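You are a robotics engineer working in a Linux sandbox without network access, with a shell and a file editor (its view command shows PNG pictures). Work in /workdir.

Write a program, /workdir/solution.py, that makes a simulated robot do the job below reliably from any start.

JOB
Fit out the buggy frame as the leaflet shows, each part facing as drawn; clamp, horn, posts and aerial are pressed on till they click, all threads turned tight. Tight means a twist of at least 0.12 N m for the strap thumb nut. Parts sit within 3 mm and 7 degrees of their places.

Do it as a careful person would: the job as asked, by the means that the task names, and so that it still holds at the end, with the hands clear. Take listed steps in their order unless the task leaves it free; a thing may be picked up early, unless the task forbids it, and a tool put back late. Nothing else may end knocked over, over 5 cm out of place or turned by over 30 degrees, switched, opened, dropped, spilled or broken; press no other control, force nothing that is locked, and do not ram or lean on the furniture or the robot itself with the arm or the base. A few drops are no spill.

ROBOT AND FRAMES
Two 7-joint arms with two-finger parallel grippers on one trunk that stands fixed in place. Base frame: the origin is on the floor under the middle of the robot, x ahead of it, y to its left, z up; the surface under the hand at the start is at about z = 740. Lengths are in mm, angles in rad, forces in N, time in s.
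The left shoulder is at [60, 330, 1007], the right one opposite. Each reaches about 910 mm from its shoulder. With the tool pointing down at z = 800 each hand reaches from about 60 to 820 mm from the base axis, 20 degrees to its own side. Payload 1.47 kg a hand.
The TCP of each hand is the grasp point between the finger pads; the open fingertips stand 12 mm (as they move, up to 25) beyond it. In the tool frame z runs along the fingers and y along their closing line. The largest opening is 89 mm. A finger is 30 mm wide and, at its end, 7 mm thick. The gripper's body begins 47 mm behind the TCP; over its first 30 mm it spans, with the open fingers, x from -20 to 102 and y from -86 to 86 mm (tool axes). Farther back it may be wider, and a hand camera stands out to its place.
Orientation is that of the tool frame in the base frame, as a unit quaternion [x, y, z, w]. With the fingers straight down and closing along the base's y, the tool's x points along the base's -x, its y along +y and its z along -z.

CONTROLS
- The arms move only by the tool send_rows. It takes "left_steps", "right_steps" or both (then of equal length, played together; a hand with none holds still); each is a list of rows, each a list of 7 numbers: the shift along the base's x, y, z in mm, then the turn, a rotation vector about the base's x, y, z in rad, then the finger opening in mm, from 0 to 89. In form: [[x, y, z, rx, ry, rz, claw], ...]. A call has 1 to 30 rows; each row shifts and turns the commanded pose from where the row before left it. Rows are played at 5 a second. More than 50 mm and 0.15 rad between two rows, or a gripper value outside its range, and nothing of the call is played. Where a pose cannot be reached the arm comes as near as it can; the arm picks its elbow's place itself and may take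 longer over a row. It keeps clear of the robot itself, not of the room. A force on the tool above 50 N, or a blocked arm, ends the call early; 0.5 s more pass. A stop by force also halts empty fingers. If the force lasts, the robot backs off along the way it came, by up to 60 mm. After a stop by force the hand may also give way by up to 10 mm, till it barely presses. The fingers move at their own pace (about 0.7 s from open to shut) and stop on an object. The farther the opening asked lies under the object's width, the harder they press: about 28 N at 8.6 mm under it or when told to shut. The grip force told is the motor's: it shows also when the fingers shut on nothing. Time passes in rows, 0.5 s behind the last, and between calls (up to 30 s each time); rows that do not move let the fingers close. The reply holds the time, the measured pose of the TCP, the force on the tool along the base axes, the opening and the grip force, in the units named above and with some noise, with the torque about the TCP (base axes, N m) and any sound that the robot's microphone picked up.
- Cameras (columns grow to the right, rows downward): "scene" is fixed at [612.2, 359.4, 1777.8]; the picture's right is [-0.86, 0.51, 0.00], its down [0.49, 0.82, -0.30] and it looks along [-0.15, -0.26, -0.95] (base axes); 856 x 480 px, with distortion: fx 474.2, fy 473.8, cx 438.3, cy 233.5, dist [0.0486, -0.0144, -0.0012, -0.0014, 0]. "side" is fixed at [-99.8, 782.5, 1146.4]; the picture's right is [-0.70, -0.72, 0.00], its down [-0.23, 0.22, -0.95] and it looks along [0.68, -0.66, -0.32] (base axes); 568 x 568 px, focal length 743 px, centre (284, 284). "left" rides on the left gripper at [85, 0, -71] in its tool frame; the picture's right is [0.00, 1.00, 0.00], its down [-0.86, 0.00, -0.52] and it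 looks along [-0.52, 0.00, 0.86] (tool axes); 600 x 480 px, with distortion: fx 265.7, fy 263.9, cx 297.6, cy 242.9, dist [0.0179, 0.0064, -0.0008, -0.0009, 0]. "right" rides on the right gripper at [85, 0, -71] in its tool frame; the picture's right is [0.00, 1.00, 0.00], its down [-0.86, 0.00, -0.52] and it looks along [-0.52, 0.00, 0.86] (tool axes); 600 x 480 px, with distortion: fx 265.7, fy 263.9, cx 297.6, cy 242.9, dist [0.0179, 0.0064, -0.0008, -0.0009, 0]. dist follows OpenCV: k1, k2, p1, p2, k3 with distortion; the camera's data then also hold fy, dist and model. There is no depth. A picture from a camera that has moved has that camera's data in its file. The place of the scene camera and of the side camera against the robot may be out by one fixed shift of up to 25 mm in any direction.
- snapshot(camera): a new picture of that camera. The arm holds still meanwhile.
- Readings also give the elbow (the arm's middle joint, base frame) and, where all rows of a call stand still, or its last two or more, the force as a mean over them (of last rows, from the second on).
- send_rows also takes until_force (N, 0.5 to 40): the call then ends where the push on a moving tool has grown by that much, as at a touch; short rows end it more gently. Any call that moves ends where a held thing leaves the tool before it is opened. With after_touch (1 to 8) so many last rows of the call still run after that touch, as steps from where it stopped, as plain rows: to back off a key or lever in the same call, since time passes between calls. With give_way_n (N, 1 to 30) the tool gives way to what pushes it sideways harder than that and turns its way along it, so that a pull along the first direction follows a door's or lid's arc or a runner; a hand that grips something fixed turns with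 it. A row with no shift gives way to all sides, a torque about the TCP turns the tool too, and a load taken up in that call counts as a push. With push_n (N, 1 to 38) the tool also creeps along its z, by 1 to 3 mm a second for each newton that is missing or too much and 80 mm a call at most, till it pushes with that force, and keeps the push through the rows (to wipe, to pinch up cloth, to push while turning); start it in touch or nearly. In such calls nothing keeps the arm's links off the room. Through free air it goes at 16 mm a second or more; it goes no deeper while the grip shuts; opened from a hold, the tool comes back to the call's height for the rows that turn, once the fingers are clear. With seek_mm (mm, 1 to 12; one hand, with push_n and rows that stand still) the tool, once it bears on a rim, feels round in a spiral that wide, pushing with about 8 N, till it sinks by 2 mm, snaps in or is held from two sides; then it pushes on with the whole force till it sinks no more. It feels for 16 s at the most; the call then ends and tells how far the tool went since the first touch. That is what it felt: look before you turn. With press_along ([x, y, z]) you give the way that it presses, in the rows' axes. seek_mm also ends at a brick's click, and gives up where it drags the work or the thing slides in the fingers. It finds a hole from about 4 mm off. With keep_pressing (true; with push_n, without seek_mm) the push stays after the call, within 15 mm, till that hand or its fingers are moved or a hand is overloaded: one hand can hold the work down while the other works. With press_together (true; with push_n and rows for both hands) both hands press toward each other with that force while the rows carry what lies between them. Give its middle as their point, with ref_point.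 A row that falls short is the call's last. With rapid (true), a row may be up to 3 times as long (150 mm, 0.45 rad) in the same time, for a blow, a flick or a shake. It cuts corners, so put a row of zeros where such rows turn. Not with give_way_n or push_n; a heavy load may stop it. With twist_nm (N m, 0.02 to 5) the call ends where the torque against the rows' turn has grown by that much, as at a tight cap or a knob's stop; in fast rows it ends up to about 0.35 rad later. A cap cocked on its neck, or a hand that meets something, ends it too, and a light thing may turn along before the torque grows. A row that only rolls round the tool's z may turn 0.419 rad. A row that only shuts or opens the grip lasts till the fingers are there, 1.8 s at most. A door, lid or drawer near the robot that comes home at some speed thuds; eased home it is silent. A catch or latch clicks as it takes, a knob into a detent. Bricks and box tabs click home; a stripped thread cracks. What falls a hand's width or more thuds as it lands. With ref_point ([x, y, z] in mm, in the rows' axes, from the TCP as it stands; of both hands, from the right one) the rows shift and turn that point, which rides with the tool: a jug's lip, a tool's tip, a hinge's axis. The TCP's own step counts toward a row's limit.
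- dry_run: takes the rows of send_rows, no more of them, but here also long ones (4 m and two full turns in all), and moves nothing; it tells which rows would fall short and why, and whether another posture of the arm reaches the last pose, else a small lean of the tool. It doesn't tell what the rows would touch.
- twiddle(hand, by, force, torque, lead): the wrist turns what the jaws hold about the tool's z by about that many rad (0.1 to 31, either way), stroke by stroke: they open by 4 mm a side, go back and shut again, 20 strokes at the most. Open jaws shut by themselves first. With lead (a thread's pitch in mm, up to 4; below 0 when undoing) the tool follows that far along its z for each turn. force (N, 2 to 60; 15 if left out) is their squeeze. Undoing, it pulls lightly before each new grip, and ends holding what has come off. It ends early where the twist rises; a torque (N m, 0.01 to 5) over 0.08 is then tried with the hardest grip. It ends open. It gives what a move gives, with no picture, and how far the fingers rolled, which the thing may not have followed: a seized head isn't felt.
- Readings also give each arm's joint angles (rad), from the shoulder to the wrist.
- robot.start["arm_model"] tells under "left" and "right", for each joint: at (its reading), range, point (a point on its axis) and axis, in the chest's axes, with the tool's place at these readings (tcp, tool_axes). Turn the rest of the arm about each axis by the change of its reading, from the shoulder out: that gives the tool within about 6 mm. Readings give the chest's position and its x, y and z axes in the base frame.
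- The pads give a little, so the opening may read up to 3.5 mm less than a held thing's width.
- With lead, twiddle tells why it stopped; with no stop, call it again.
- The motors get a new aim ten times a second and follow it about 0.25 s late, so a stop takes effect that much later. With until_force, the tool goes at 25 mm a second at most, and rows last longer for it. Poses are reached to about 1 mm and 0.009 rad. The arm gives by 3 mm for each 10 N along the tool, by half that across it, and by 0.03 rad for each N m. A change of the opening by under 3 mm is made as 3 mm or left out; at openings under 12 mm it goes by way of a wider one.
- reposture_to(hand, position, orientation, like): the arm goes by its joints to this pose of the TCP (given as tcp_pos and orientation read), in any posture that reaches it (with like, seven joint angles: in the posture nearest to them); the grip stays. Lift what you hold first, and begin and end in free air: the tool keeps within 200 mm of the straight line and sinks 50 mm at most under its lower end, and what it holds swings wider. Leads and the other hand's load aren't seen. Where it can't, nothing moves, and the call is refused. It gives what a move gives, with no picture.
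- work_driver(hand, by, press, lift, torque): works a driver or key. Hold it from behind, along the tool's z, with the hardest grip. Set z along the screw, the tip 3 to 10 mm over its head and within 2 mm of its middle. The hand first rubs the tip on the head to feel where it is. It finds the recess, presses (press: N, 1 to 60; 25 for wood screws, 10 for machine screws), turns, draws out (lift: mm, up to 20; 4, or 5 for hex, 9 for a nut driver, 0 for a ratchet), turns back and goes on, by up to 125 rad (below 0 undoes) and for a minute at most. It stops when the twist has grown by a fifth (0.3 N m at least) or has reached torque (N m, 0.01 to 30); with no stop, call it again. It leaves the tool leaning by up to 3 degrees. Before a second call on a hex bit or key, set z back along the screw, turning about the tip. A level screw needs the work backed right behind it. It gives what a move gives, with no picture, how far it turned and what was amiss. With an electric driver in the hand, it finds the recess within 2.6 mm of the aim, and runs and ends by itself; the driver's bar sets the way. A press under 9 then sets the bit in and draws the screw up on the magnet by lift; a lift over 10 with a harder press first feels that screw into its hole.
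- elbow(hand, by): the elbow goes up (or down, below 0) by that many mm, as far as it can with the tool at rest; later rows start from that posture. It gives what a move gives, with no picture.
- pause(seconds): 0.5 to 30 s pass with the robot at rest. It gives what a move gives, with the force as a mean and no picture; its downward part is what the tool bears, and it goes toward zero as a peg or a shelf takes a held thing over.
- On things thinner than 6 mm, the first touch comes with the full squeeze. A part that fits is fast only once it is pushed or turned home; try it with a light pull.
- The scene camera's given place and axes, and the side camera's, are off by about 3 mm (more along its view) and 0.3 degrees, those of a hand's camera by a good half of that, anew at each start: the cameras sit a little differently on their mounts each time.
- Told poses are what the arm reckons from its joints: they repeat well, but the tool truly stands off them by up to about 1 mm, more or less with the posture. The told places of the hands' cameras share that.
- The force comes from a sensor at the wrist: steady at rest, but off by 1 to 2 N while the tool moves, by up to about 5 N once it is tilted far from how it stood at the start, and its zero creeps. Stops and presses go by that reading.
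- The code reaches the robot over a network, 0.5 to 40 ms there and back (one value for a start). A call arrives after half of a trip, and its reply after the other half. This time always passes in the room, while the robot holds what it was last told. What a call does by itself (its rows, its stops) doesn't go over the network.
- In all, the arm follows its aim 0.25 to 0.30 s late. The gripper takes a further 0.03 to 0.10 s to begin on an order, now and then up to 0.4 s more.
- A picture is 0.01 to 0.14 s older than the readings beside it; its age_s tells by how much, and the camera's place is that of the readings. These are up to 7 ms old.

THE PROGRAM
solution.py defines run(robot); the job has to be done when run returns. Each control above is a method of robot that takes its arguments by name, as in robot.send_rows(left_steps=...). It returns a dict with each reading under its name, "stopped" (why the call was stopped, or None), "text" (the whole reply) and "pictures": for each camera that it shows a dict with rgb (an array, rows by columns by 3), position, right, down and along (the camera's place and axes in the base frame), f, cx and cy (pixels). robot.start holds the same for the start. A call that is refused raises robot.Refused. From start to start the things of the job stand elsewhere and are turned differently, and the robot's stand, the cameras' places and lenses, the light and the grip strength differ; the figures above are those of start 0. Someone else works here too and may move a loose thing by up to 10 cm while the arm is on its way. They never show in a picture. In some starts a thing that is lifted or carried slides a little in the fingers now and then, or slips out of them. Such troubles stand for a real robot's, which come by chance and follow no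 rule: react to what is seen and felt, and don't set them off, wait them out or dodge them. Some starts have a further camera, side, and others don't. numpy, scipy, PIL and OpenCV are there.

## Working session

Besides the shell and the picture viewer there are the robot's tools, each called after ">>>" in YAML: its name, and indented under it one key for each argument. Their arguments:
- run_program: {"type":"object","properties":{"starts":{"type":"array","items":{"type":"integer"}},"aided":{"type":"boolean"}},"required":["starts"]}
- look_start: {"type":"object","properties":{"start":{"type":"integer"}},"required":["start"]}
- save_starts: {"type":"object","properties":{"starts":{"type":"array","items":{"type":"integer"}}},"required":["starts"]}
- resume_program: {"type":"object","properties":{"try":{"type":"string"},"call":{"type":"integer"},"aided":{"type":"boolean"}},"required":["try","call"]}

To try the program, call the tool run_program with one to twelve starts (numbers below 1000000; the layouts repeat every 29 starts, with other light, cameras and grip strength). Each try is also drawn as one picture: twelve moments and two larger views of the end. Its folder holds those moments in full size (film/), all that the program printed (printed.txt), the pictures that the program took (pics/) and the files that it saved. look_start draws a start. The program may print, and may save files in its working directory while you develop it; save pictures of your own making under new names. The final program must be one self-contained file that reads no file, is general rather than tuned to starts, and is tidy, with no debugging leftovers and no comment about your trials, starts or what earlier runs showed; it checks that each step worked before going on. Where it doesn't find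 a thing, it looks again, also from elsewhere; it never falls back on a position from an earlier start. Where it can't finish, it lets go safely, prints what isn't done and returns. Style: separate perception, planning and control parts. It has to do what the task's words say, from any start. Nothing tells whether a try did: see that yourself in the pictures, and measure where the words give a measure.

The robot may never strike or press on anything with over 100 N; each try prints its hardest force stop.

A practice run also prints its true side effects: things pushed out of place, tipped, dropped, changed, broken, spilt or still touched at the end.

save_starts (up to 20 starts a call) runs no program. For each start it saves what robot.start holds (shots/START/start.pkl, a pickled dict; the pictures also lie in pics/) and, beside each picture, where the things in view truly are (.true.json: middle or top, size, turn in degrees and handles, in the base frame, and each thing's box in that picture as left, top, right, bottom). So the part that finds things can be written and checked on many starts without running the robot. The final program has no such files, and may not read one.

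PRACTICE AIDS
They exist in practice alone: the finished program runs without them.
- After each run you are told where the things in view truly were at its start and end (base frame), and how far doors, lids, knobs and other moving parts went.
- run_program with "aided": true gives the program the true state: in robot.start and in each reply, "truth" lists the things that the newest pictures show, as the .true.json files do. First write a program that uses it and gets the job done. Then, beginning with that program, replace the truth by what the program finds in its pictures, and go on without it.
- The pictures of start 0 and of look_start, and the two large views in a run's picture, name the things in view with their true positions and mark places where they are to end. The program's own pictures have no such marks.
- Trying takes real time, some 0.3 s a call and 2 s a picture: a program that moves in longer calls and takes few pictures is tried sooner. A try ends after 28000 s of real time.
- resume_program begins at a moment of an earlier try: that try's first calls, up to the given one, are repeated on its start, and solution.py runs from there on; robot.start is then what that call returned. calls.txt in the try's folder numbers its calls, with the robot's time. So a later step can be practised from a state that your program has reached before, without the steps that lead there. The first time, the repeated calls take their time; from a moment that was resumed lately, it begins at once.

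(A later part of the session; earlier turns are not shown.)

```bash
cd /workdir; cat dev/src/f_control.py | head -c 29000
```

```text
# ======================================================================================
# Control
# ======================================================================================

TABLE = 740.0
TIGHT = 0.18  # N m, the twist that the thumb nuts are turned to
PITCH = 1.0   # mm, of their thread
RUN_DOWN = 27  # rad that a started nut turns at least before it bears on the strap
PRESS = 40    # N, the most that a clicking part is pushed with
SETTLE = 8    # N, a push that a part does not yet slide in the fingers under
# Where a part is tried round its seat if it does not go in at once.
SPOTS = [1.1 * np.array([i + j / 2, 0.9 * j, 0]) for i in range(-3, 4) for j in range(-3, 4)]


class Mishap(Exception):
    """A move or a check went wrong; the step can be tried anew."""


class Hand:
    """One arm with its gripper and camera."""

    def __init__(self, robot, side):
        self.robot, self.side = robot, side
        self.out = 1 if side == "left" else -1
        self.arm, self.camera = Arm(robot.start, side), Camera()
        self.thing = self.hold = self.width = None  # what it holds, its pose in the tool's axes, its width
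        self.square = False                         # whether that grip is good for seating the thing
        self.parked = self.clicked = False
        self.claw = 89.0
        self.read(robot.start)

    def read(self, reply):
        self.reply = reply
        orientation = Rotation.from_quat(reply[self.side + "_orientation"])
        self.tool = pose(reply[self.side + "_tcp_pos"], orientation.as_matrix())
        self.angles = np.array(reply[self.side + "_joint angles"])
        self.opening = reply[self.side + "_opening"]
        self.load = reply[self.side + "_contact_force"][2]
        self.clicked |= any(sound in str(reply.get("heard")) for sound in ("snap", "click"))
        if self.thing:
            self.thing.place = self.tool @ self.hold

    def order(self, control, **arguments):
        """Uses one of the robot's controls; tells why it stopped early, if it did."""
        try:
            self.read(getattr(self.robot, control)(**arguments))
        except self.robot.Refused as refusal:
            raise Mishap(f"the robot refused: {refusal}") from refusal
        return self.reply["stopped"]

    @property
    def slipped(self):
        """Whether the fingers have shut much farther than on the thing that they should hold."""
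        return self.thing is not None and self.opening < self.width - min(6, self.width / 2)

    def rows(self, tools):
        return [[*(b[:3, 3] - a[:3, 3]), *rotvec_of(b[:3, :3] @ a[:3, :3].T), self.claw]
                for a, b in zip([self.tool] + tools, tools)]

    def can_follow(self, tools):
        """Whether the robot reckons that the arm gets through these poses."""
        rows = self.rows(tools[::-1][::len(tools) // 30 + 1][::-1])
        try:
            return "fall short" not in self.robot.dry_run(**{self.side + "_steps": rows})["text"]
        except self.robot.Refused:
            return False

    def play(self, tools, claw=None, **options):
        """Goes through poses of the tool, one for each row; tells why it stopped early, if it did."""
        self.claw = self.claw if claw is None else float(np.clip(claw, 0, 89))
        self.parked = False
        rows = self.rows(tools)
        for first in range(0, len(rows), 30):
            stopped = self.order("send_rows", **{self.side + "_steps": rows[first:first + 30]}, **options)
            if self.slipped:
                raise Mishap(f"the {self.thing.name} slipped")
            if stopped:
                return stopped
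        return None

    def follow(self, tools, claw=None):
        """Goes through poses in free air and comes to rest at the last one."""
        stopped = self.play(tools + tools[-1:], claw)
        if stopped:
            raise Mishap(f"the {self.side} hand was {stopped}")
        if np.linalg.norm(self.tool[:3, 3] - tools[-1][:3, 3]) > 6 or angle_between(self.tool, tools[-1]) > 0.06:
            note("short", tools[-1][:3, 3].round(), tools[-1][:3, 2].round(2), self.tool[:3, 3].round(), round(angle_between(self.tool, tools[-1]), 2), self.angles.round(2), brief(self.reply))  # DEV
            raise Mishap(f"the {self.side} hand fell short")

    def go(self, goal, claw=None, step=30):
        self.follow(between(self.tool, goal, step=step) or [goal], claw)

    def feel(self, goal, force, step):
        """Goes to a pose till it touches; tells whether it did."""
        return bool(self.play(between(self.tool, goal, step=step) or [goal], until_force=force))

    def hover(self, goal):
        """Goes to a pose close by, and corrects what the joints' friction leaves."""
        for _ in range(3):
            self.go(goal)
            if np.linalg.norm(self.tool[:2, 3] - goal[:2, 3]) < 0.35:
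                break

    def press(self, force, depth):
        """Presses down from a touch till just after a click, with that force at most and no deeper than depth.

        The arm gives outward under such a load, so the aim leans inward, and any drift is steered out.
        """
        start = aim = self.tool[:3, 3]
        unloaded, down = self.load, 0.17 * unit((self.arm.shoulder - start) * (1, 1, 0)) - Z
        for _ in range(16):
            last = self.clicked
            step = (3 if self.load < unloaded + 30 else 1.5) * down + (start - self.tool[:3, 3]) * (0.7, 0.7, 0)
            aim = aim + step
            if self.play([shifted(self.tool, step)] * 2):
                return
            note(f"({self.load:.0f}N {self.tool[2, 3] - start[2]:.1f}{' click' * self.clicked})", end=" ")  # DEV
            if last or self.load > unloaded + force or self.tool[2, 3] < start[2] - depth:
                break
        note("press", (self.tool[:3, 3] - start).round(1), self.reply[self.side + "_contact_force"], self.clicked)  # DEV
        self.play([shifted(self.tool, share * (self.tool[:3, 3] - aim)) for share in (0.4, 0.8, 1, 1)])

    def start_thread(self):
        """Gives the held nut its first turn under a light push; tells by a light pull whether it has taken."""
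        pushing, axis = shifted(self.tool, -2.5 * Z), self.thing.middle
        turns = [turned(pushing, -angle * Z, axis) for angle in np.linspace(0, 2.5, 20)]
        self.play(turns + [shifted(turns[-1], 2.1 * Z)] * 2)
        resting, unloaded = self.tool, self.load
        self.play([shifted(resting, 3 * Z)] * 3)
        taken = self.load < unloaded - 2
        note("pull", taken, round(self.load - unloaded, 1), (self.tool[:3, 3] - resting[:3, 3]).round(1), (resting[:3, 3] - pushing[:3, 3] - 2.5 * Z).round(1))  # DEV
        if taken:
            self.play([shifted(self.tool, -3 * Z)] * 2)
        return taken

    def grip(self, claw):
        self.play([self.tool] * 2, claw)

    def still_holds(self):
        """Shuts the fingers anew on the held thing; tells whether it is still between them."""
        self.order("send_rows", **{self.side + "_steps": [[0] * 7] * 2})
        note("still", self.opening, end=" ")  # DEV
        if self.opening < self.width - 3.5:
            self.width, self.square = self.opening + 1, False
        return self.opening > 1.5

    def look(self):
        picture = self.robot.snapshot(camera=self.side)["pictures"][self.side]
        return View(picture, self.camera, self.tool, self.opening)

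    def raise_elbow(self):
        if 0.5 < abs(self.angles[2]) < np.pi - 0.5:
            self.order("elbow", hand=self.side, by=150)


class Lookout:
    """Takes the hands about, and keeps the scene up to date with their cameras."""

    # Where the left hand looks from at first: place, yaw and lean. The right one mirrors it.
    SURVEY = [((340, 130, 980), 0, 0), ((340, 390, 980), 0.6, 0), ((540, 300, 1000), 1.57, 0),
              ((540, 50, 1000), 1.57, 0), ((590, 130, 1040), 3.14, 0.42), ((590, 400, 1040), 3.14, 0.42)]

    def __init__(self, robot):
        self.robot = robot
        self.hands = {side: Hand(robot, side) for side in ("left", "right")}
        self.scene = None

    @property
    def holder(self):
        return next((hand for hand in self.hands.values() if hand.thing), None)

    def travel(self, hand, goal, claw=None):
        for other in self.hands.values():
            if other is not hand:
                self.park(other)
        self.move(hand, goal, claw)

    def route(self, hand, goal, claw=None):
        """The best way to a pose, and whether the arm can follow it."""
        if self.scene is None:
            winding = hand.arm.winding(hand.tool, hand.angles, goal, hand.arm.solve(goal[None])[0][0])
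            return between(hand.tool, goal, winding) or [goal], True
        load = few_points(hand.thing.kind.shape, hand.hold, 150) if hand.thing else None
        openings = [hand.opening] if claw is None or abs(claw - hand.opening) < 3 else [hand.opening, claw]
        choices = ways(hand.arm, hand.tool, hand.angles, goal, openings, load, Terrain(self.scene, hand.thing))
        best = next(choices)
        good = next(filter(hand.can_follow, itertools.chain([best], itertools.islice(choices, 14))), None)
        note(*["route", good is not None] * (good is not best), end=" " * (good is not best))  # DEV
        return good or best, good is not None

    def unwind(self, hand):
        """Takes a hand high up before its shoulder, and the arm into its usual posture."""
        x, y, _ = hand.tool[:3, 3]
        high = tool_pose((np.clip(x, 380, 480), hand.out * max(hand.out * y, 80), 1020), lean_and_yaw(hand.tool)[1])
        hand.play(self.route(hand, high)[0])
        if hand.tool[2, 3] > 900:
            with contextlib.suppress(Mishap):
                hand.order("reposture_to", hand=hand.side, position=list(high[:3, 3]),
                           orientation=list(Rotation.from_matrix(high[:3, :3]).as_quat()),
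                           like=list(hand.arm.solve(high[None])[0][0]))
        note("unwound", hand.angles.round(2), brief(hand.reply))  # DEV

    def move(self, hand, goal, claw=None):
        hand.raise_elbow()
        tools, good = self.route(hand, goal, claw)
        if not good or (abs(hand.angles[2]) > 1.4 and not hand.thing):
            self.unwind(hand)
            tools, _ = self.route(hand, goal, claw)
        try:
            hand.follow(tools, claw)
        except Mishap:
            if not hand.slipped:
                hand.arm.barred.append(goal)
            raise

    def park(self, hand):
        if not hand.parked:
            yaw = hand.out * np.clip(hand.out * lean_and_yaw(hand.tool)[1], 0.7, 3.0)
            self.move(hand, tool_pose(PARK * (1, hand.out, 1), yaw))
            hand.parked = True

    def survey(self):
        """Looks the table over with both hands, and finds the things on it."""
        views = []
        for hand in self.hands.values():
            own = []
            for (x, y, z), yaw, lean in self.SURVEY:
                self.travel(hand, tool_pose((x, y * hand.out, z), yaw * hand.out, -lean * Y), 89)
                own.append(hand.look())
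            hand.camera.calibrate(own)
            views += own
        self.scene = Scene(views, TABLE)
        self.scene.take_stock(views)
        if not self.scene.named("frame"):
            raise Mishap("the frame is not found")

    def look_at(self, point, distance, earlier=()):
        """A view of a point, if a hand can get one; a hand that holds something keeps the turn."""
        hands = [self.holder] if self.holder else self.hands.values()
        for farther in (0, 60):
            hand, tool = vantage(hands, Terrain(self.scene, hands[0].thing if self.holder else None), point,
                                 distance + farther, [view.eye for view in earlier])
            if hand:
                self.travel(hand, tool, None if hand.thing else 89)
                return [hand.look()]
        return []

    def look_twice(self, point):
        """Two close views of a point, from different sides."""
        views = self.look_at(point, 170)
        return views + self.look_at(point, 170, views)

    def sightings(self, name):
        """What may be a missing thing: round where it was lost, then all round the frame, the faint ones last."""
        scene = self.scene
        middle = np.r_[scene.named("frame")[0].middle[:2], scene.level]
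        lost = [np.r_[place[:2], scene.level] for place in scene.lost.get(name, [])]
        points = [middle + (x, y, 0) for x in (-220, -30, 160) for y in (-350, -120, 110, 340)]
        points.sort(key=lambda point: np.linalg.norm(point - (lost or [middle])[-1]))
        region = ROUGH.grown(scene.top, 24) * ROUGH.around(middle, 540) * (scene.unknown < scene.level + 60)
        region *= np.abs(ROUGH.centres[..., 1] - middle[1]) < 470
        for place in lost:
            if sum(np.linalg.norm(place - other) < 15 for other in lost) > 2:
                region *= 1 - ROUGH.around(place, 25)
        views, faint = [], []
        for point, clear in [(point, 0.35) for point in 3 * lost[-1:]] + [(point, 0.5) for point in points]:
            views = views[-2:] + self.look_at(point, 250, views[-2:])
            if views:
                scene.review(views[-1], point)
                for thing in scene.spot([name], views[-1:], region * ROUGH.around(point, 220), 0.35, usual=False):
                    if thing.score > clear:
                        region *= 1 - ROUGH.around(thing.middle, 12)
                        yield thing
                    else:
                        faint.append(thing)
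        for thing in sorted(faint, key=lambda thing: -thing.score):
            if region[ROUGH.index(thing.middle)]:
                region *= 1 - ROUGH.around(thing.middle, 20)
                yield thing

    def hunt(self, name):
        """Finds a missing thing: the first sighting that close views bear out, or else the likeliest one."""
        studied = []
        for thing in self.sightings(name):
            note("hunted", name, thing.middle.round(), round(thing.score, 2))  # DEV
            self.scene.things.append(thing)
            try:
                views = self.look_twice(thing.middle)
                studied += [thing] if views and self.scene.refit(thing, views) else []
            finally:
                self.scene.things.remove(thing)
            note("studied", thing in studied, round(thing.score, 2), true_places(self, thing))  # DEV
            if thing in studied and thing.score > 0.52:
                break
        if not studied:
            raise Mishap(f"the {name} is not found")
        self.scene.add([max(studied, key=lambda thing: thing.score)])

    def study(self, thing):
        """Fits a thing that may lean to two close views."""
        views = self.look_twice(thing.middle)
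        before = thing.place  # DEV
        if views and not self.scene.refit(thing, views):
            self.lose(thing, views)
        note_fit("studied", Fit(thing.place, thing.score), before, thing.middle); note(true_places(self, thing))  # DEV

    def lose(self, thing, views):
        """Gives up a thing's place, and looks for it in the views round there."""
        self.scene.forget(thing)
        self.scene.find([thing.name], views, ROUGH.around(thing.middle, 130), 0.6)
        raise Mishap(f"the {thing.name} is not where it was")

    def check_frame(self, view, near, play):
        """Brings the frame's pose up to date from a close view; tells whether that shows it."""
        frame = self.scene.named("frame")[0]
        fit = fit_pose(frame.kind.shape, frame.place, [view], play * np.array([1, 1, 0.2, 0.001, 0.001, 0.006]),
                       [view.gripper + self.scene.bodies(frame)], pivot=carry(inverse(frame.place), near),
                       reach=int(3 + 4 * play))
        note_fit("frame", fit, frame.place, near)  # DEV
        if fit.share > 0.3:
            self.scene.move_frame(fit.place)
        return fit.share > 0.3

    def find_frame(self):
        """Looks for the frame from high above."""
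        frame = self.scene.named("frame")[0]
        found = search("frame", frame.kind.rests, self.look_at(frame.middle, 300), ROUGH.around(frame.middle, 170),
                       np.full(ROUGH.size, self.scene.level), [], 4)
        if found and found[0].score > 0.3:
            note_fit("found frame", Fit(found[0].place, found[0].score), frame.place, frame.middle)  # DEV
            self.scene.move_frame(found[0].place)

    def check_hold(self, hand, view):
        """Measures how the held thing lies in the fingers, in which it may have slid down or tipped."""
        thing, pads = hand.thing, (fingertip(hand.opening) - 6) * Z
        fit = fit_held(thing, view, carry(hand.tool, pads), self.scene.bodies(thing))
        note_fit("held", Fit(inverse(hand.tool) @ fit.place, fit.share, fit.count), hand.hold, pads)  # DEV
        hold = inverse(hand.tool) @ fit.place
        tipped = angle_between(hold, hand.hold) > 0.2
        slid = np.linalg.norm(carry(hold @ inverse(hand.hold), pads) - pads) > 2.8
        if fit.share > 0.3:
            hand.hold, thing.place = hold, fit.place
        note(true_places(self, thing))  # DEV
        if hand.square and (tipped or fit.share < 0.15):
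            hand.square = False
            raise Mishap(f"the {thing.name} is no longer square in the fingers")
        if fit.share > 0.3 and (tipped or slid):
            raise Mishap(f"the {thing.name} moved in the fingers")


class Handler(Lookout):
    """Picks things up and puts them down."""

    def __init__(self, robot):
        super().__init__(robot)
        self.shunned = []  # poses of the tool that went wrong with the present part

    def plan(self, thing, step):
        """The next leg for a thing, lying or held."""
        for grips in ("square", "skew", "cramped")[bool(self.holder and not self.holder.square):]:
            if leg := Planner(self.hands, self.scene, thing, step, self.shunned, grips).plan():
                return leg
        if not self.holder:
            self.scene.forget(thing)
        raise Mishap(f"there is no way to take the {thing.name} to its seat")

    def approach(self, thing, step):
        """Brings a hand over the thing and measures where that lies; gives the leg to go with it."""
        if self.scene.unsettled(thing):
            self.study(thing)
        leg = self.plan(thing, step)
        for _ in range(4):
            hand, before = self.hands[leg.side], thing.place
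            over, terrain = leg.source @ leg.grip @ pose(-60 * Z), Terrain(self.scene, thing)
            claws = np.minimum(leg.width + np.array([34, 24, PLAY, 6]), 89)
            self.travel(hand, over, next((c for c in claws if terrain.gaps(over[None], c) > 4), claws[-1]))
            view = hand.look()
            self.scene.review(view, thing.middle, thing)
            if not self.scene.refit(thing, [view]):
                self.lose(thing, [view])
            note_fit("lying", Fit(thing.place, thing.score), before, thing.middle); note(true_places(self, thing))  # DEV
            leg.source = thing.place @ inverse(before) @ leg.source
            if (np.linalg.norm(thing.place[:3, 3] - before[:3, 3]) < 12 and angle_between(thing.place, before) < 0.2
                    and Terrain(self.scene, thing).room(leg.source @ leg.grip, leg.width)):
                return leg
            leg = self.plan(thing, step)
        raise Mishap(f"no grip on the {thing.name} holds good")

    def grasp(self, thing, leg):
        """Goes down to a thing and grips it; gives the hand, and the load that it felt while empty."""
        hand, goal = self.hands[leg.side], leg.source @ leg.grip
        note(f"== {thing.name}: {leg.side} w{leg.width:.1f} last {leg.last} square {leg.square} cost {leg.cost:.1f} t={hand.reply['clock']}", [round(np.degrees(np.arccos(np.clip(-(p @ leg.grip)[2, 2], -1, 1)))) for p in (leg.source, leg.target)], end=" ")  # DEV
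        wide = leg.width + Terrain(self.scene, thing).room(goal, leg.width)
        hand.go(goal @ pose(-45 * Z), wide)
        unloaded = hand.load
        touched = hand.feel(goal, 4, 4)
        if np.linalg.norm(hand.tool[:3, 3] - goal[:3, 3]) < 3:
            if touched:
                hand.go(shifted(hand.tool, 0.8 * Z))
            hand.grip(0)
            note("grip", hand.opening, touched)  # DEV
            least = leg.width - min(4, leg.width / 2) if leg.square else 2
            if least < hand.opening < leg.width + 2.5:
                off = carry(inverse(hand.tool), goal[:3, 3]) * (1, 0, 1)
                hand.thing, hand.hold = thing, pose(off) @ inverse(leg.grip)
                hand.width, hand.square = leg.width if leg.square else hand.opening + 1, leg.square
                if not leg.square:  # the fingers have drawn it to their middle
                    hand.hold[1, 3] -= carry(hand.hold, thing.kind.shape.middle)[1]
                return hand, unloaded
            hand.grip(wide)
        note("missed by", (hand.tool[:3, 3] - goal[:3, 3]).round(1))  # DEV
        self.shunned.append(goal)
        self.scene.forget(thing)
        hand.go(hand.tool @ pose(-60 * Z))
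        raise Mishap(f"the fingers missed the {thing.name}")

    def pick(self, thing, leg):
        """Grips a thing, lifts it and measures how it is held."""
        hand, unloaded = self.grasp(thing, leg)
        gripping = hand.tool
        hand.go(shifted(gripping, 16 * Z), step=6)
        note(f"weight {unloaded - hand.load:.1f}", end=" ")  # DEV
        if unloaded - hand.load > thing.kind.weight + 2:
            self.shunned.append(gripping)
            hand.go(gripping, step=6)
            self.let_go(hand)
            self.check_frame(hand.look(), thing.middle, 3)
            raise Mishap(f"something else comes up with the {thing.name}")
        hand.go(shifted(gripping, 45 * Z))
        self.check_hold(hand, hand.look())

    def let_go(self, hand):
        """Opens a little till the thing is at rest, then as far as there is room, and backs off."""
        room = Terrain(self.scene, hand.thing).room(hand.tool, hand.width)
        hand.thing = None
        hand.play([hand.tool] * 6, hand.width + 3)
        if room > RELEASE:
            hand.grip(hand.width + room)
        hand.play([hand.tool @ pose(-back * Z) for back in (5, 15, 35, 60, 60)])

    def put(self, hand, target):
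        """Sets the held thing down on the table."""
        self.travel(hand, shifted(target, 30 * Z) @ inverse(hand.hold))
        view = hand.look()
        self.scene.review(view, hand.thing.middle, hand.thing)
        self.check_hold(hand, view)
        goal = target @ inverse(hand.hold)
        if not hand.feel(shifted(goal, 6 * Z), 5, 4):
            hand.feel(shifted(goal, -2 * Z), 3, 1)
        note("put", (hand.tool[:3, 3] - goal[:3, 3]).round(1))  # DEV
        self.let_go(hand)

    def put_aside(self, hand, target):
        """Sets the held thing down on the table, and looks how it came to rest."""
        thing = hand.thing
        self.put(hand, target)
        self.scene.forget(thing)
        views = self.look_twice(thing.middle)
        for found in self.scene.find([thing.name], views, ROUGH.around(thing.middle, 50), 0.55, usual=False):
            self.scene.refit(found, views)
            self.scene.lost[thing.name].pop()
            note("rests", round(found.score, 2), found.place[2, :3].round(2), true_places(self, found))  # DEV


class Job(Handler):
    """Fits the parts one after the other."""

    def aim(self, hand, step, variant, play):
        """Measures the frame and the held thing in one view; gives the tool's pose that seats the thing."""
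        view = hand.look()
        if not self.check_frame(view, self.scene.seat(step)[:3, 3], play) and play > 1:
            self.find_frame()
            raise Mishap("the frame is not where it was")
        self.check_hold(hand, view)
        return self.scene.seat(step) @ variant @ inverse(hand.hold)

    def align(self, hand, step, variant):
        """Brings the held thing right over its seat; gives the tool's pose that seats it."""
        self.travel(hand, shifted(self.scene.seat(step) @ variant, (step.entry + 25) * Z) @ inverse(hand.hold))
        goal = self.aim(hand, step, variant, 3)
        for _ in range(3):
            hand.go(shifted(goal, (step.entry + 4) * Z))
            goal = self.aim(hand, step, variant, 0.5)
            if np.linalg.norm(hand.tool[:2, 3] - goal[:2, 3]) < 0.8 and angle_between(hand.tool, goal) < 0.02:
                break
        return goal

    @staticmethod
    def probe(hand, step, goal):
        """Lowers the held thing at its seat, and then round it, till it sinks in; tells whether it did."""
        sunk = {None: 3, "click": 0.65 * step.entry, "thread": step.entry - 0.7}[step.fastening]
        spots = np.array(SPOTS) @ turn(Z * lean_and_yaw(goal)[1]).T
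        least, best = np.inf, np.zeros(3)
        for _ in range(13):
            number = np.argmin(np.linalg.norm(spots - best, axis=1) + 0.5 * np.linalg.norm(spots, axis=1))
            spot, spots = spots[number], np.delete(spots, number, 0)
            hand.hover(shifted(goal, spot + (step.entry + 3) * Z))
            note("over", (hand.tool[:2, 3] - goal[:2, 3]).round(1), end=" ")  # DEV
            hand.feel(shifted(goal, spot - 8 * Z), 3.5, 1.5)
            if sunk < hand.tool[2, 3] - goal[2, 3] < step.entry - 0.5:  # it is partly in, and may only rub
                note("rubs", round(hand.tool[2, 3] - goal[2, 3], 1), end=" ")  # DEV
                hand.feel(shifted(hand.tool, -8 * Z), 4, 1.5)
            height = hand.tool[2, 3] - goal[2, 3]
            note("down", (hand.tool[:3, 3] - goal[:3, 3]).round(1))  # DEV
            if height < sunk or hand.clicked:
                return True
            if height < least - 0.6:
                least, best = height, spot
            hand.go(shifted(hand.tool, (step.entry + 3 - height) * Z), step=6)
        return False

    def lower(self, hand, step, variant):
        """Lowers the held thing into its seat; gives the tool's pose that would have it home."""
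        for _ in range(2):
            if step.fastening == "thread":  # the wrist needs room for the nut's first turn
                wrist = hand.arm.solve((self.scene.seat(step) @ variant @ inverse(hand.hold))[None])[0][0, 6]
                variant = variant @ flat_pose(0, 0, 0, max(wrist - 0.2, 0))
            goal = self.align(hand, step, variant)
            if self.probe(hand, step, goal) and (step.fastening != "thread" or hand.start_thread()):
                return goal
            hand.go(shifted(hand.tool, 15 * Z), step=6)
        hand.square = False
        self.shunned.append(goal)
        raise Mishap(f"the {step.name} does not go into its seat")

    def tighten(self, hand, step):
        """Turns the nut in the fingers down its stud; tells whether it went all the way and is tight."""
        nut, rolled = hand.thing, 0.0
        hand.thing, hand.claw = None, hand.width + 8
        for _ in range(5):
            stopped = hand.order("twiddle", hand=hand.side, by=31, force=15, torque=TIGHT, lead=PITCH)
            note("twiddled", (hand.tool[:3, 3] - self.scene.seat(step)[:3, 3]).round(1), brief(hand.reply))  # DEV
            rolled += hand.reply["fingers rolled"]
            if "torque" in str(stopped) and rolled > RUN_DOWN:
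                hand.thing = nut
                self.let_go(hand)
                return True
            self.check_frame(hand.look(), nut.middle, 2)
            nut.place = self.scene.seat(step)
            hand.feel(tool_pose(nut.place[:3, 3] + (fingertip(hand.width) + 2.2) * Z,
                                lean_and_yaw(hand.tool)[1]), 4, 1.5)
        for _ in range(4):  # it binds: take it off again
            stopped = hand.order("twiddle", hand=hand.side, by=-31, force=15, torque=2 * TIGHT, lead=-PITCH)
            note("undone", (hand.tool[:3, 3] - self.scene.seat(step)[:3, 3]).round(1), hand.opening, brief(hand.reply))  # DEV
            if hand.opening < hand.width + 2:
                hand.thing, hand.claw, hand.square = nut, 0, False
                hand.go(shifted(hand.tool, 30 * Z), step=6)
                break
        return False

    def press_crown(self, hand, step):
        """Presses a part home with the tips of the shut fingers."""
        tool = over_crown(hand.arm, carry(self.scene.seat(step), step.crown))
        self.travel(hand, shifted(tool, 35 * Z), 0)
        hand.hover(shifted(tool, (step.entry + 3) * Z))
        hand.feel(shifted(tool, -3 * Z), 3, 1.5)
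        note("on crown", (hand.tool[:3, 3] - tool[:3, 3]).round(1))  # DEV
        hand.press(PRESS, 6)
        hand.play([shifted(hand.tool, rise * Z) for rise in (10, 25, 40)])
        hand.grip(60)

    def confirm(self, views, thing, step, height=0.0):
        """Measures a thing that was let go on its seat, so high over it; tells whether it sits right.

        A part that is yet to be pressed home may lean.
        """
        self.check_
```

```bash
cd /workdir; cat dev/src/f_control.py | tail -c +29001; cat dev/t_look.py; cat dev/t_rests.py
```

```text
frame(views[0], thing.middle, 3)
        seat = shifted(self.scene.seat(step), height * Z)
        for least in (0.5, 0.0):
            thing.place = seat
            seen = self.scene.refit(thing, views)
            off, lean, twist = thing.misfit(seat)
            note_fit("seated", Fit(thing.place, thing.score * seen), seat, thing.middle); note(true_places(self, thing))  # DEV
            if seen and thing.score > least and off < 2.2 and twist < 0.075 and lean < (0.2 if step.crown else 0.08):
                return True
            if least:
                views = views + self.look_at(thing.middle, 170, views)
        if not seen:
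            self.lose(thing, views)
        return False

    def seat(self, hand, target, step):
        """Sets the held thing into its seat and makes it fast."""
        thing, hand.clicked = hand.thing, False
        goal = self.lower(hand, step, inverse(self.scene.seat(step)) @ target)
        if step.fastening == "thread":
            done = self.tighten(hand, step)
        elif step.fastening == "click":
            hand.press(*((SETTLE, step.entry) if step.crown else (PRESS, 9)))
            height = np.clip(hand.tool[2, 3] - goal[2, 3], 1, 3)
            self.let_go(hand)
            if step.crown and not hand.clicked and self.confirm([hand.look()], thing, step, height):
                self.press_crown(hand, step)
            done = hand.clicked
        else:
            self.let_go(hand)
            done = self.confirm([hand.look()], thing, step)
        thing.seated = done
        if step.fastening:
            if done:
                thing.place = self.scene.seat(step)
            self.check_frame(hand.look(), thing.middle, 3)
            note(true_places(self, thing))  # DEV
        if not done:
            raise Mishap(f"the {thing.name} is not home")

    def straighten(self, thing, step):
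        """Sets a part upright that leans in its slot."""
        hand, _ = self.grasp(thing, self.approach(thing, step))
        goal = thing.nearest(self.scene.seat(step)) @ inverse(hand.hold)
        hand.play(between(hand.tool, shifted(goal, 1.5 * Z), step=1.5), until_force=6)
        hand.feel(shifted(goal, -2 * Z), 3, 1)
        self.let_go(hand)

    def advance(self, step):
        """Takes a step's part one leg on its way."""
        if self.holder:
            leg = self.plan(self.holder.thing, step)
        else:
            if all(thing.seated for thing in self.scene.named(step.name)):
                self.hunt(step.name)
            thing = min((thing for thing in self.scene.named(step.name) if not thing.seated),
                        key=lambda thing: np.linalg.norm(thing.middle - self.scene.seat(step)[:3, 3]))
            leg = self.approach(thing, step)
            self.pick(thing, leg)
        if leg.last:
            self.seat(self.holder, leg.target, step)
        else:
            self.put_aside(self.holder, leg.target)

    def fitted(self, step):
        """The thing that is in a step's seat, if there is one."""
        return next((thing for thing in self.scene.named(step.name)
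                     if thing.seated and thing.misfit(self.scene.seat(step))[0] < 10), None)

    def recover(self, step, mishap):
        """Tells of a mishap, and gives up a thing that has left the fingers with it."""
        print(f"{step.name}: {mishap}")
        if (hand := self.holder) and not hand.still_holds():
            self.scene.forget(hand.thing)
            hand.thing = None

    def fit(self, step):
        """Takes a step's part to its seat, anew after each mishap."""
        self.shunned = []
        for hand in self.hands.values():
            hand.arm.barred = []
        for _ in range(18):
            try:
                self.advance(step)
            except Mishap as mishap:
                self.recover(step, mishap)
            if self.fitted(step):
                return
        raise Mishap(f"the {step.name} could not be fitted")

    def recheck(self, step):
        """Sees to it that a part which stands loosely in its slot has stayed upright."""
        for _ in range(4):
            thing = self.fitted(step)
            try:
                views = self.look_at(thing.middle, 170)
                if not views or self.confirm(views, thing, step):
                    return
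                self.straighten(thing, step)
                thing.place = self.scene.seat(step)
            except Mishap as mishap:
                thing.seated = False
                self.recover(step, mishap)
                self.fit(step)
        raise Mishap(f"the {step.name} does not stay upright")

    def withdraw(self):
        """Puts down what is still held, and takes both hands clear."""
        for _ in range(3):
            try:
                if hand := self.holder:
                    leg = Planner(self.hands, self.scene, hand.thing, grips="skew").plan()
                    if leg and hand.still_holds():
                        self.put(hand, leg.target)
                    hand.thing = None
                for hand in self.hands.values():
                    self.park(hand)
                return
            except Mishap as mishap:
                print(f"withdrawing: {mishap}")


def run(robot):
    job = Job(robot)
    tasks = [(job.fit, step) for step in STEPS] + [(job.recheck, step) for step in STEPS if step.name in STAYS]
    try:
        job.survey()
        while tasks:
            task, step = tasks[0]
            task(step)
            tasks.pop(0)
    except Mishap as mishap:
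        print(f"Giving up: {mishap}.")
    job.withdraw()
    undone = dict.fromkeys(step.name for _, step in tasks)
    print(f"Not done: {', '.join(undone)}." if undone else "All parts are fitted.")
"""t_look.py RUN look step [name]: plans offline from the scene at a look"""
from t_plan import *
def setup(run,n,when='before'):
    r=Run(run); sc,held=r.scene(n,when); R=type('R',(),{'start':r.start}); hands={h:Hand(R,h) for h in ('left','right')}
    for l in r.looks[:n+1]: hands[l['side']].tool,hands[l['side']].angles=l['tool'],l['angles']
    return r,sc,hands
def loose(sc,step): return min([t for t in sc.named(step.name) if not t.seated],key=lambda t:np.linalg.norm(t.middle-sc.seat(step)[:3,3]))
if __name__=='__main__':
    r,sc,hands=setup(sys.argv[1],int(sys.argv[2])); step=STEPS[int(sys.argv[3])]; th=loose(sc,step); print(th.middle.round(),th.place[2,:3].round(2))
    for g in ('square','skew','cramped'):
        t0=time.time(); l=Planner(hands,sc,th,step,grips=g).plan(); print(g,l and desc(l),l and l.target[:3,3].round(),l and l.target[2,:3].round(2),round(time.time()-t0,1))
"""t_rests.py layout x y [names]: every part on every rest at one place; the legs to its seat"""
from t_plan import *
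def nxt(hands,sc,th,step):
    for g in ('square','skew','cramped'):
        if l:=Planner(hands,sc,th,step,grips=g).plan(): return l
lay=int(sys.argv[1]); rng=np.random.default_rng(int(sys.argv[2])); sc,hands=load_layout(lay)
for i,step in enumerate(STEPS):
    th=min([t for t in sc.named(step.name) if not t.seated],key=lambda t:np.linalg.norm(t.middle-sc.seat(step)[:3,3]))
    if (len(sys.argv)<4 or step.name in sys.argv[3:]) and i not in (11,15):
        out=[]; spots=list(Planner(hands,sc,th,step).spots())
        for down in th.kind.rests:
            th.place=th.kind.resting(down,*spots[rng.integers(len(spots))],sc.level,rng.uniform(0,6.3)); txt=''; t0=time.time()
            for k in range(5):
                l=nxt(hands,sc,th,step)
                if not l: txt+='NONE'; break
                txt+=desc(l)
                if l.last: break
                th.place=l.target; d=settle(th)
                th.place=th.kind.resting(d,*th.middle[:2],740,0); th.place=turned(th.place,Z*yaw_of(l.target@inverse(th.place)),th.middle)
            else: txt+='LOOP'
            if k or not l or l.cost>8: out.append(f'{np.round(down,1)}'.replace(' ','')+txt+f' {time.time()-t0:.0f}s')
        print(step.name,' | '.join(out),flush=True)
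    th.place=sc.seat(step); th.seated=True
```

```bash
cd /workdir; cat dev/src/b_models.py
```

```text
# ======================================================================================
# Models of the things
# ======================================================================================

# Each colour as it looks in even light, and how much darker and brighter it may be lit.
PALETTE = {
    "table": ((170, 150, 115), 0.5, 1.4), "black": ((58, 57, 55), 0.3, 1.7),
    "plate": ((130, 135, 137), 0.55, 1.2), "steel": ((175, 175, 172), 0.4, 1.5),
    "white": ((185, 182, 173), 0.6, 1.4), "red": ((175, 45, 42), 0.4, 1.5),
    "green": ((52, 112, 58), 0.45, 1.6), "orange": ((190, 102, 42), 0.5, 1.4),
    "purple": ((105, 68, 145), 0.35, 1.5), "yellow": ((185, 150, 42), 0.45, 1.4),
    "blue": ((42, 92, 160), 0.4, 1.5), "lime": ((160, 170, 45), 0.5, 1.4),
    "brass": ((165, 120, 50), 0.5, 1.4), "board": ((140, 105, 70), 0.55, 1.2),
    "hole": ((20, 20, 20), 0.0, 3.0), "finger": ((35, 34, 32), 0.3, 1.7),
}
GREYS = ("black", "plate", "steel", "white")
VIVID = ("red", "green", "orange", "purple", "blue")
COLOUR_NAMES = list(PALETTE)
COLOURS = np.array([colour for colour, _, _ in PALETTE.values()], float)
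# Colour steps are weighed so that a change of hue counts for more than a shadow.
_SHADE = unit(COLOURS[0])
CONTRAST = 2.0 * np.eye(3) - 1.3 * np.outer(_SHADE, _SHADE)


def block(colour, x, y, length, width, low, high, sharp=True):
    return box(colour, x - length / 2, x + length / 2, y - width / 2, y + width / 2, low, high, sharp)


def walls(colour, x, y, length, width, low, high, thick=2.5):
    """Four walls round a pocket of the given inner size."""
    return [wall for side in (0.5, -0.5) for wall in (
        block(colour, x, y + side * (width + thick), length + 2 * thick, thick, low, high),
        block(colour, x + side * (length + thick), y, thick, width, low, high))]


def chamfered(a, b, cut):
    return mirrored([(a, b - cut), (a - cut, b), (cut - a, b), (-a, b - cut)])


def hole(x, y, level, radius):
    return peg("hole", x, y, level - 0.1, level + 0.1, radius, sides=12)


def frame_solids():
    """The buggy frame: x points to its front, z is the height over the table."""
    solids = [slab("plate", mirrored([(106.6, 18), (95.6, 56), (71.6, 73), (-91, 73), (-111, 58)]), 0, 3.3),
              box("plate", -150, 165, -20, 20, 0, 3.3, sharp=False),
              slab("black", mirrored([(200, 40), (176, 44), (160, 20.3)]), 0, 3.3),
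              rod("blue", (-107, 0, 8.8), (107, 0, 8.8), 2.2),
              block("blue", -107.8, 37.6, 3.6, 36.8, 3.3, 40.2),
              block("green", -12, 36, 29.6, 27.6, 3.3, 3.6),
              block("orange", 30, 36, 21.8, 25.6, 3.3, 3.6),
              block("purple", 73, 36, 35.8, 15.4, 3.3, 3.6),
              peg("black", 58, 63, 3.3, 11.6, 6.4), peg("black", 58, 63, 11.6, 18.2, 2.1)]
    for x, y, length, width, top in ((-66, 38, 51.5, 37.5, 11.6), (-12, 36, 35.5, 33.5, 9.8),
                                     (30, 36, 27.5, 31.5, 9.8), (73, 36, 41.5, 21.5, 9.8),
                                     (0, -38, 133.5, 47.5, 10.9), (-66, 12, 17.3, 9, 10.3),
                                     (-66, 64, 17.3, 9, 10.3)):
        solids += walls("black", x, y, length, width, 3.3, top)
    for end in (1, -1):
        axle = 128.5 * end
        solids += [peg("black", 78 * end, -38, 3.3, 27.2, 4.35), peg("steel", 78 * end, -38, 27.2, 39.2, 2.5),
                   peg("steel", 186, 28 * end, 3.3, 35, 2.5), block("black", axle, 0, 44, 38.2, 3.3, 29.1)]
        solids += walls("black", axle, 0, 6.5, 31.5, 29.1, 37.9)
        for side in (1, -1):
            solids += [peg("steel", axle + k * 15.1, side * 12.1, 29.1, 31.3, 2.3, sides=12) for k in (1, -1)]
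            solids += [slab("black", [(axle + dx, side * y) for dx, y in ((-23, 20), (23, 20), (9, 82), (-9, 82))],
                            4, 28, sharp=False),
                       rod("blue", (axle, side * 82, 16), (axle, side * 97, 16), 6, sharp=False)]
    return solids


def stay_solids(colour, height):
    wing = [(16, 11.5), (42, height - 11.4), (42, height - 2.6), (39.4, height)]
    return [block(colour, 0, 0, 5, 30, 0, 11.5),
            slab(colour, wing + [(-y, z) for y, z in reversed(wing)], -2.5, 2.5, axis=0)]


LEAFLET_HEIGHT, LEAFLET_SLOPE = 300, 1.9


def leaflet_shape(right, left):
    """A leaflet on its stand: it leans back along x from its lower edge."""
    top = LEAFLET_HEIGHT / LEAFLET_SLOPE
    return Shape([slab("white", [(0, 0), (top, 0), (top, LEAFLET_HEIGHT)], right, left, axis=1, sharp=False)], 40)


@dataclass
class Kind:
    """A sort of thing: how it looks, how it may lie, and where it can be pinched.

    rests are the directions that may point down; the first ones, as many as usual tells, are to be
    expected. It looks the same in so many turns about its z (ROUND for any). A pinch is a point,
    a closing line and a width; the spare ones serve where it has fallen over. If it is two-faced, its
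    underside looks much like its top. Its weight is in N.
    """
    solids: list
    key: str
    rests: list
    turns: int = 1
    pinches: list = ()
    spares: list = ()
    spacing: float = 1.5
    usual: int = 1
    rounding: float = 0.0
    two_faced: bool = False
    weight: float = 0.5

    def shape(self):
        return Shape(self.solids, self.spacing, self.rounding)

    def variants(self, place):
        return [place @ flat_pose(0, 0, 0, 2 * np.pi * k / self.turns) for k in range(self.turns)]

    def downs(self):
        """For each of its rests, all the like directions."""
        return np.array([[like[:3, :3] @ unit(down) for like in self.variants(np.eye(4))] for down in self.rests])

    def tipped(self, down, towards):
        """Directions from a rest's towards another one that, pointing down, let it fall back on that rest."""
        axis = np.cross(unit(down), towards)
        ways = turn(np.outer(np.arange(6) * 0.2, unit(axis))) @ unit(down)
        heights = ((self.shape.corners - self.shape.skin.mean(0)) @ ways.T).max(0)
        rising = np.cumprod(np.diff(heights) > 0) * (np.linalg.norm(axis) > 0.1)
        return [ways[k] for k in (2, 4) if rising[k]]

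    def resting(self, down, x, y, level, yaw):
        """Its pose with that direction down and its middle over x, y."""
        axes = turn(Z * yaw) @ Rotation.align_vectors([-Z], [down])[0].as_matrix()
        middle = axes @ self.shape.middle
        return pose((x - middle[0], y - middle[1], level - (self.shape.corners @ axes[2]).min()), axes)


ROUND = 24
SOCKET = 28, 79  # where a stay stands on the rack; the other one mirrors it
KINDS = {
    "frame": Kind(frame_solids(), "plate", [-Z], spacing=2.0),
    "rack": Kind([block("board", 0, 0, 108, 220, 0, 8)], "board", [-Z], 2, spacing=2.0),
    "holders": Kind([wall for side in (1, -1) for wall in walls("board", side * SOCKET[0], SOCKET[1], 6.5, 31.5, 8, 17)]
                    + [peg("board", x, y, 8, 17, 2.5, sides=8) for x in (30, -30) for y in (15, -33, -81)],
                    "board", [-Z], spacing=2.0),
    "cradle": Kind([block("board", 0, 0, 82, 62, 0, 8)], "board", [-Z], 2, spacing=2.0),
    "servo": Kind([block("purple", 0, 0, 40, 20, 0, 25.6), block("black", 0, 0, 40, 20, 25.6, 35),
                   peg("black", 10, 0, 35, 37.7, 6.4), peg("brass", 10, 0, 37.7, 40.7, 2.5, sides=12),
                   peg("brass", 10, 0, 40.7, 43.3, 2.5, 1, sides=12)],
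                  "purple", [-Z, Y, -Y, X, -X], 1, [((0, 0, 22), Y, 20), ((0, 0, 22), X, 40)]),
    "receiver": Kind([block("orange", 0, 0, 26, 30, 0, 18)]
                     + [block("black", x, y, 2.9, 6.9, 18, 18.1)
                        for x in (-7.5, -2.5, 2.5, 7.5) for y in (9.5, -9.5)],
                     "orange", [-Z, Y, X, Z], 2, [((0, 0, 15.5), Y, 30), ((0, 0, 15.5), X, 26)],
                     [((0, 0, 4), Y, 30), ((0, 0, 4), X, 26)], rounding=1.3),
    "controller": Kind([block("green", 0, 0, 34, 32, 0, 16.5)]
                       + [block("steel", 0, 4.06 * k, 28, 1.5, 16.5, 23) for k in range(-3, 4)],
                       "green", [-Z, Y, X, Z], 2, [((0, 0, 15.5), Y, 32), ((0, 0, 15.5), X, 34)],
                       [((0, 0, 5), Y, 32), ((0, 0, 5), X, 34)], rounding=0.4),
    "motor": Kind([peg("steel", 0, 0, -24.5, 16, 18, sides=32), peg("red", 0, 0, 16, 24.5, 18, sides=32),
                   peg("brass", 0, 0, -37.5, -30.5, 5.5, sides=12)],
                  "steel", [-X, Z], ROUND, [((0, 0, 0), Y, 36)], rounding=0.9, weight=1.8),
    "pack": Kind([block("yellow", 0, 0, 119.4, 46, 0, 23), block("black", 0, 0, 99.6, 29.8, 23, 23.1)]
                 + [block("black", x, 0, 6.3, 46, 0, 23) for x in (62.85, -62.85)],
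                 "yellow", [-Z, Y, Z, X], 2, [((0, 0, 17), Y, 46)],
                 [((0, 0, 11.5), Z, 23), ((-30, 0, 17), Y, 46), ((-30, 0, 6), Y, 46), ((-30, 0, 11.5), Z, 23)],
                 rounding=0.8, weight=3.4),
    "horn": Kind([peg("red", 0, 0, 0, 12.3, 6.9, sides=24), box("red", -3, 3, -24.6, -5, 7.7, 11.9),
                  peg("steel", 0, 0, 12.3, 13.8, 2.2, sides=10, sharp=False),
                  peg("steel", 0, -20.8, 11.9, 16.5, 1.9, sides=8, sharp=False), hole(0, 0, 0, 3.3)],
                 "red", [(1, -0.156, 0), (-1, -0.156, 0), -Z, (0, -0.4, -0.917), (0, -0.16, 1)], 1,
                 [((0, 0, 10), X, 13.9), ((-1.3, -8.8, 9.8), (0.154, 0.988, 0), 31.8),
                  ((1.3, -8.8, 9.8), (-0.154, 0.988, 0), 31.8), ((0, 0, 6.9), Z, 13.8)],
                 [((0, 0, 3), X, 13.9)], spacing=1.0, usual=3, rounding=0.5),
    "clamp": Kind([block("yellow", 0, 0, 15.6, 59.6, 37.6, 45.7)]
                  + [block("yellow", 0, y, 15.6, 7.6, 0.3, 37.6) for y in (26, -26)],
                  "yellow", [X, -Z, Z, Y], 2,
                  [((0, 0, 34), Y, 59.6), ((0, 0, 41), X, 15.6), ((0, 0, 41.6), Z, 8.1)],
                  [((0, 0, 18), Y, 59.6), ((-4, 0, 22), Y, 59.6)]),
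    "buffer": Kind([slab("black", mirrored([(22.8, 8), (19, 25.6), (8.9, 44.9), (-7.1, 61.8), (-18, 61.8)]), 0, 17.8),
                    hole(0, 28, 17.8, 3.5), hole(0, -28, 17.8, 3.5)],
                   "black", [-Z, -X], 1, [((2.4, 0, 10), X, 40.8)], [((16, 0, 8.9), Z, 17.8)]),
    "strap": Kind([slab("white", chamfered(88, 9, 4), 0, 5.2), block("white", 0, 0, 51, 7.2, 5.2, 17.5),
                   hole(78, 0, 5.2, 3), hole(-78, 0, 5.2, 3)],
                  "white", [-Z, (0, 1, 0.44), Z], 2, [((0, 0, 14.5), Y, 7.2), ((0, 0, 14.5), X, 51)],
                  [((44, -7, 2.6), Z, 5.2), ((0, 0, 2.6), Y, 18)]),
    "brace": Kind([slab("white", chamfered(12, 45, 5), 0, 4.2), block("white", 0, 0, 7, 26.8, 4.2, 15.5),
                   hole(0, 28, 4.2, 3.5), hole(0, -28, 4.2, 3.5)],
                  "white", [-Z, (1, 0, 0.75), Z], 2, [((0, 0, 13.4), X, 7), ((0, 0, 13.4), Y, 26.8)],
                  [((-9, 32, 2.1), Z, 4.2), ((0, 0, 2.1), X, 24)]),
    "nut": Kind([peg("red", 0, 0, 3, 11.5, 10.9, sides=28), peg("red", 0, 0, 0, 3, 7), hole(0, 0, 11.5, 2.8),
                 hole(0, 0, 0, 2.8)], "red", [-Z, Z, X], ROUND, [((0, 0, 7.5), Y, 21.8)],
                [((0, 0, 3.5), Y, 21.8)], spacing=1.0, two_faced=True),
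    "tall stay": Kind(stay_solids("blue", 52), "blue", [-Z, X], 2, [((0, 0, 40), X, 5)], [((-2.5, 0, 45), Y, 84)]),
    "short stay": Kind(stay_solids("red", 38), "red", [-Z, X], 2, [((0, 0, 27), X, 5)], [((-2.5, 0, 31), Y, 84)]),
    "post": Kind([peg("black", 0, 0, 0, 16.6, 6.9), peg("black", 0, 0, 16.6, 20, 6.9, 3.45),
                  peg("black", 0, 0, 20, 55.3, 3.45, sides=16), peg("black", 0, 0, 55.3, 59.5, 3.45, 2, sides=16)],
                 "black", [-Z, (1, 0, 0.09)], ROUND, [((0, 0, 32), Y, 6.9)], [((0, 0, 9), Y, 13.8)],
                 spacing=1.0),
    "aerial": Kind([peg("lime", 0, 0, 0, 17, 6.2), peg("lime", 0, 0, 17, 21, 6.2, 1.5),
                    peg("lime", 0, 0, 21, 89.6, 1.5, sides=12), peg("black", 0, 0, 89.6, 96.7, 2.4, sides=12)],
                   "lime", [-Z, (1, 0, 0.048)], ROUND, [((0, 0, 33), Y, 3)],
                   [((0, 0, 9), Y, 12.4), ((0, 0, 60), Y, 3)], spacing=1.0),
}


SPLINE = (10, 0, 37.7)
STAYS = ("tall stay", "short stay")
RACKED = STAYS + ("post", "aerial")


@dataclass
class Step:
    """A part's seat in the frame's axes, how far it slides in, and how it is made fast.

    A part with a crown is pressed on that point by the shut fingers, any other one on its shoulder.
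    """
    name: str
    seat: np.ndarray
    entry: float
    fastening: str = None
    crown: tuple = None


STEPS = [
    Step("servo", pose((73, 36, 3.9)), 6.2),
    Step("receiver", pose((30, 36, 3.9)), 6.2),
    Step("controller", pose((-12, 36, 3.9)), 6.2),
    Step("motor", pose((-66, 38, 21.7), np.array([Z, -Y, X]).T), 8.0),
    Step("pack", pose((0, -38, 3.9)), 7.3),
    Step("horn", pose((83, 36, 41.6)), 5.6, "click", (0, 0, 13)),
    Step("clamp", pose((-66, 38, 3.9)), 6.5, "click", (0, 0, 45.7)),
    Step("buffer", pose((186, 0, 3.9)), 31.2),
    Step("strap", pose((0, -38, 27.3)), 12.0),
    Step("brace", pose((186, 0, 21.8)), 13.3),
    Step("nut", pose((78, -38, 32.7)), 7.0, "thread"),
    Step("nut", pose((-78, -38, 32.7)), 7.0, "thread"),
    Step("tall stay", pose((-128.5, 0, 29.9)), 8.2),
    Step("short stay", pose((128.5, 0, 29.9)), 8.2),
    Step("post", pose((186, 28, 26.7)), 8.4, "click"),
    Step("post", pose((186, -28, 26.7)), 8.4, "click"),
    Step("aerial", pose((58, 63, 11.6)), 6.6, "click"),
]


def finger_outline(half_width, tip, cut):
    return [(-half_width, -38), (half_width, -38), (half_width, tip - cut), (half_width - cut, tip),
            (cut - half_width, tip), (-half_width, tip - cut)]


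# A finger has its origin at the tip of its pad's face; a knuckle swings about the x axis.
FINGER = Shape([slab("finger", finger_outline(14.4, -1.8, 1.7), -0.1, 1.9, axis=1),
                slab("finger", finger_outline(15.9, -0.7, 2.4), 1.9, 6.7, axis=1),
                box("finger", -7.9, 7.9, 6.7, 13.6, -45, -9.1)], 1.5)
LINK = Shape([slab("finger", [(4, -39), (15, -39), (44, -70), (40, -80), (20, -66), (4, -50)], -8, 8, axis=0,
                   sharp=False)], 4.0)
KNUCKLE = Shape([box("finger", -15, 15, 0, 62, -7, 7, sharp=False)], 4.0)
PALM = Shape([Solid("white", *[np.array([(x, 50, z), (x, -50, z), (-x, -50, z), (-x, 50, z)], float)
                               for x, z in ((24, -48), (38, -100))], sharp=False)], 4.0)
CASING = Shape([box("white", -40, 40, -48, 48, -185, -100, sharp=False),
                box("black", -56, -30, -17, 17, -121, -83, sharp=False),
                slab("black", [(102, -61), (70, -78), (30, -130), (36, -150), (118, -88)], -19, 19, axis=1,
                     sharp=False)], 5.0)


def fingertip(opening):
    """How far the fingertips stand beyond the TCP."""
    return np.sqrt(55 ** 2 - (opening / 2 - 8.95) ** 2) - 29.6


def gripper_bodies(tool, opening):
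    """The two fingers, then the rest of the gripper that its own camera sees."""
    sides = [tool, tool @ flat_pose(0, 0, 0, np.pi)]
    tips = [side @ pose((0, opening / 2, fingertip(opening))) for side in sides]
    swing = pose((0, 20, -74.5), turn(X * np.arccos((opening / 2 - 8.95) / 55)))
    return ([(FINGER, tip) for tip in tips] + [(LINK, tip) for tip in tips]
            + [(KNUCKLE, side @ swing) for side in sides] + [(PALM, tool)])


def merged(bodies):
    """One shape from several bodies (shape, pose)."""
    return Shape([Solid(s.colour, carry(place, s.bottom), carry(place, s.top), s.sharp)
                  for shape, place in bodies for s in shape.solids], 1.5)
```

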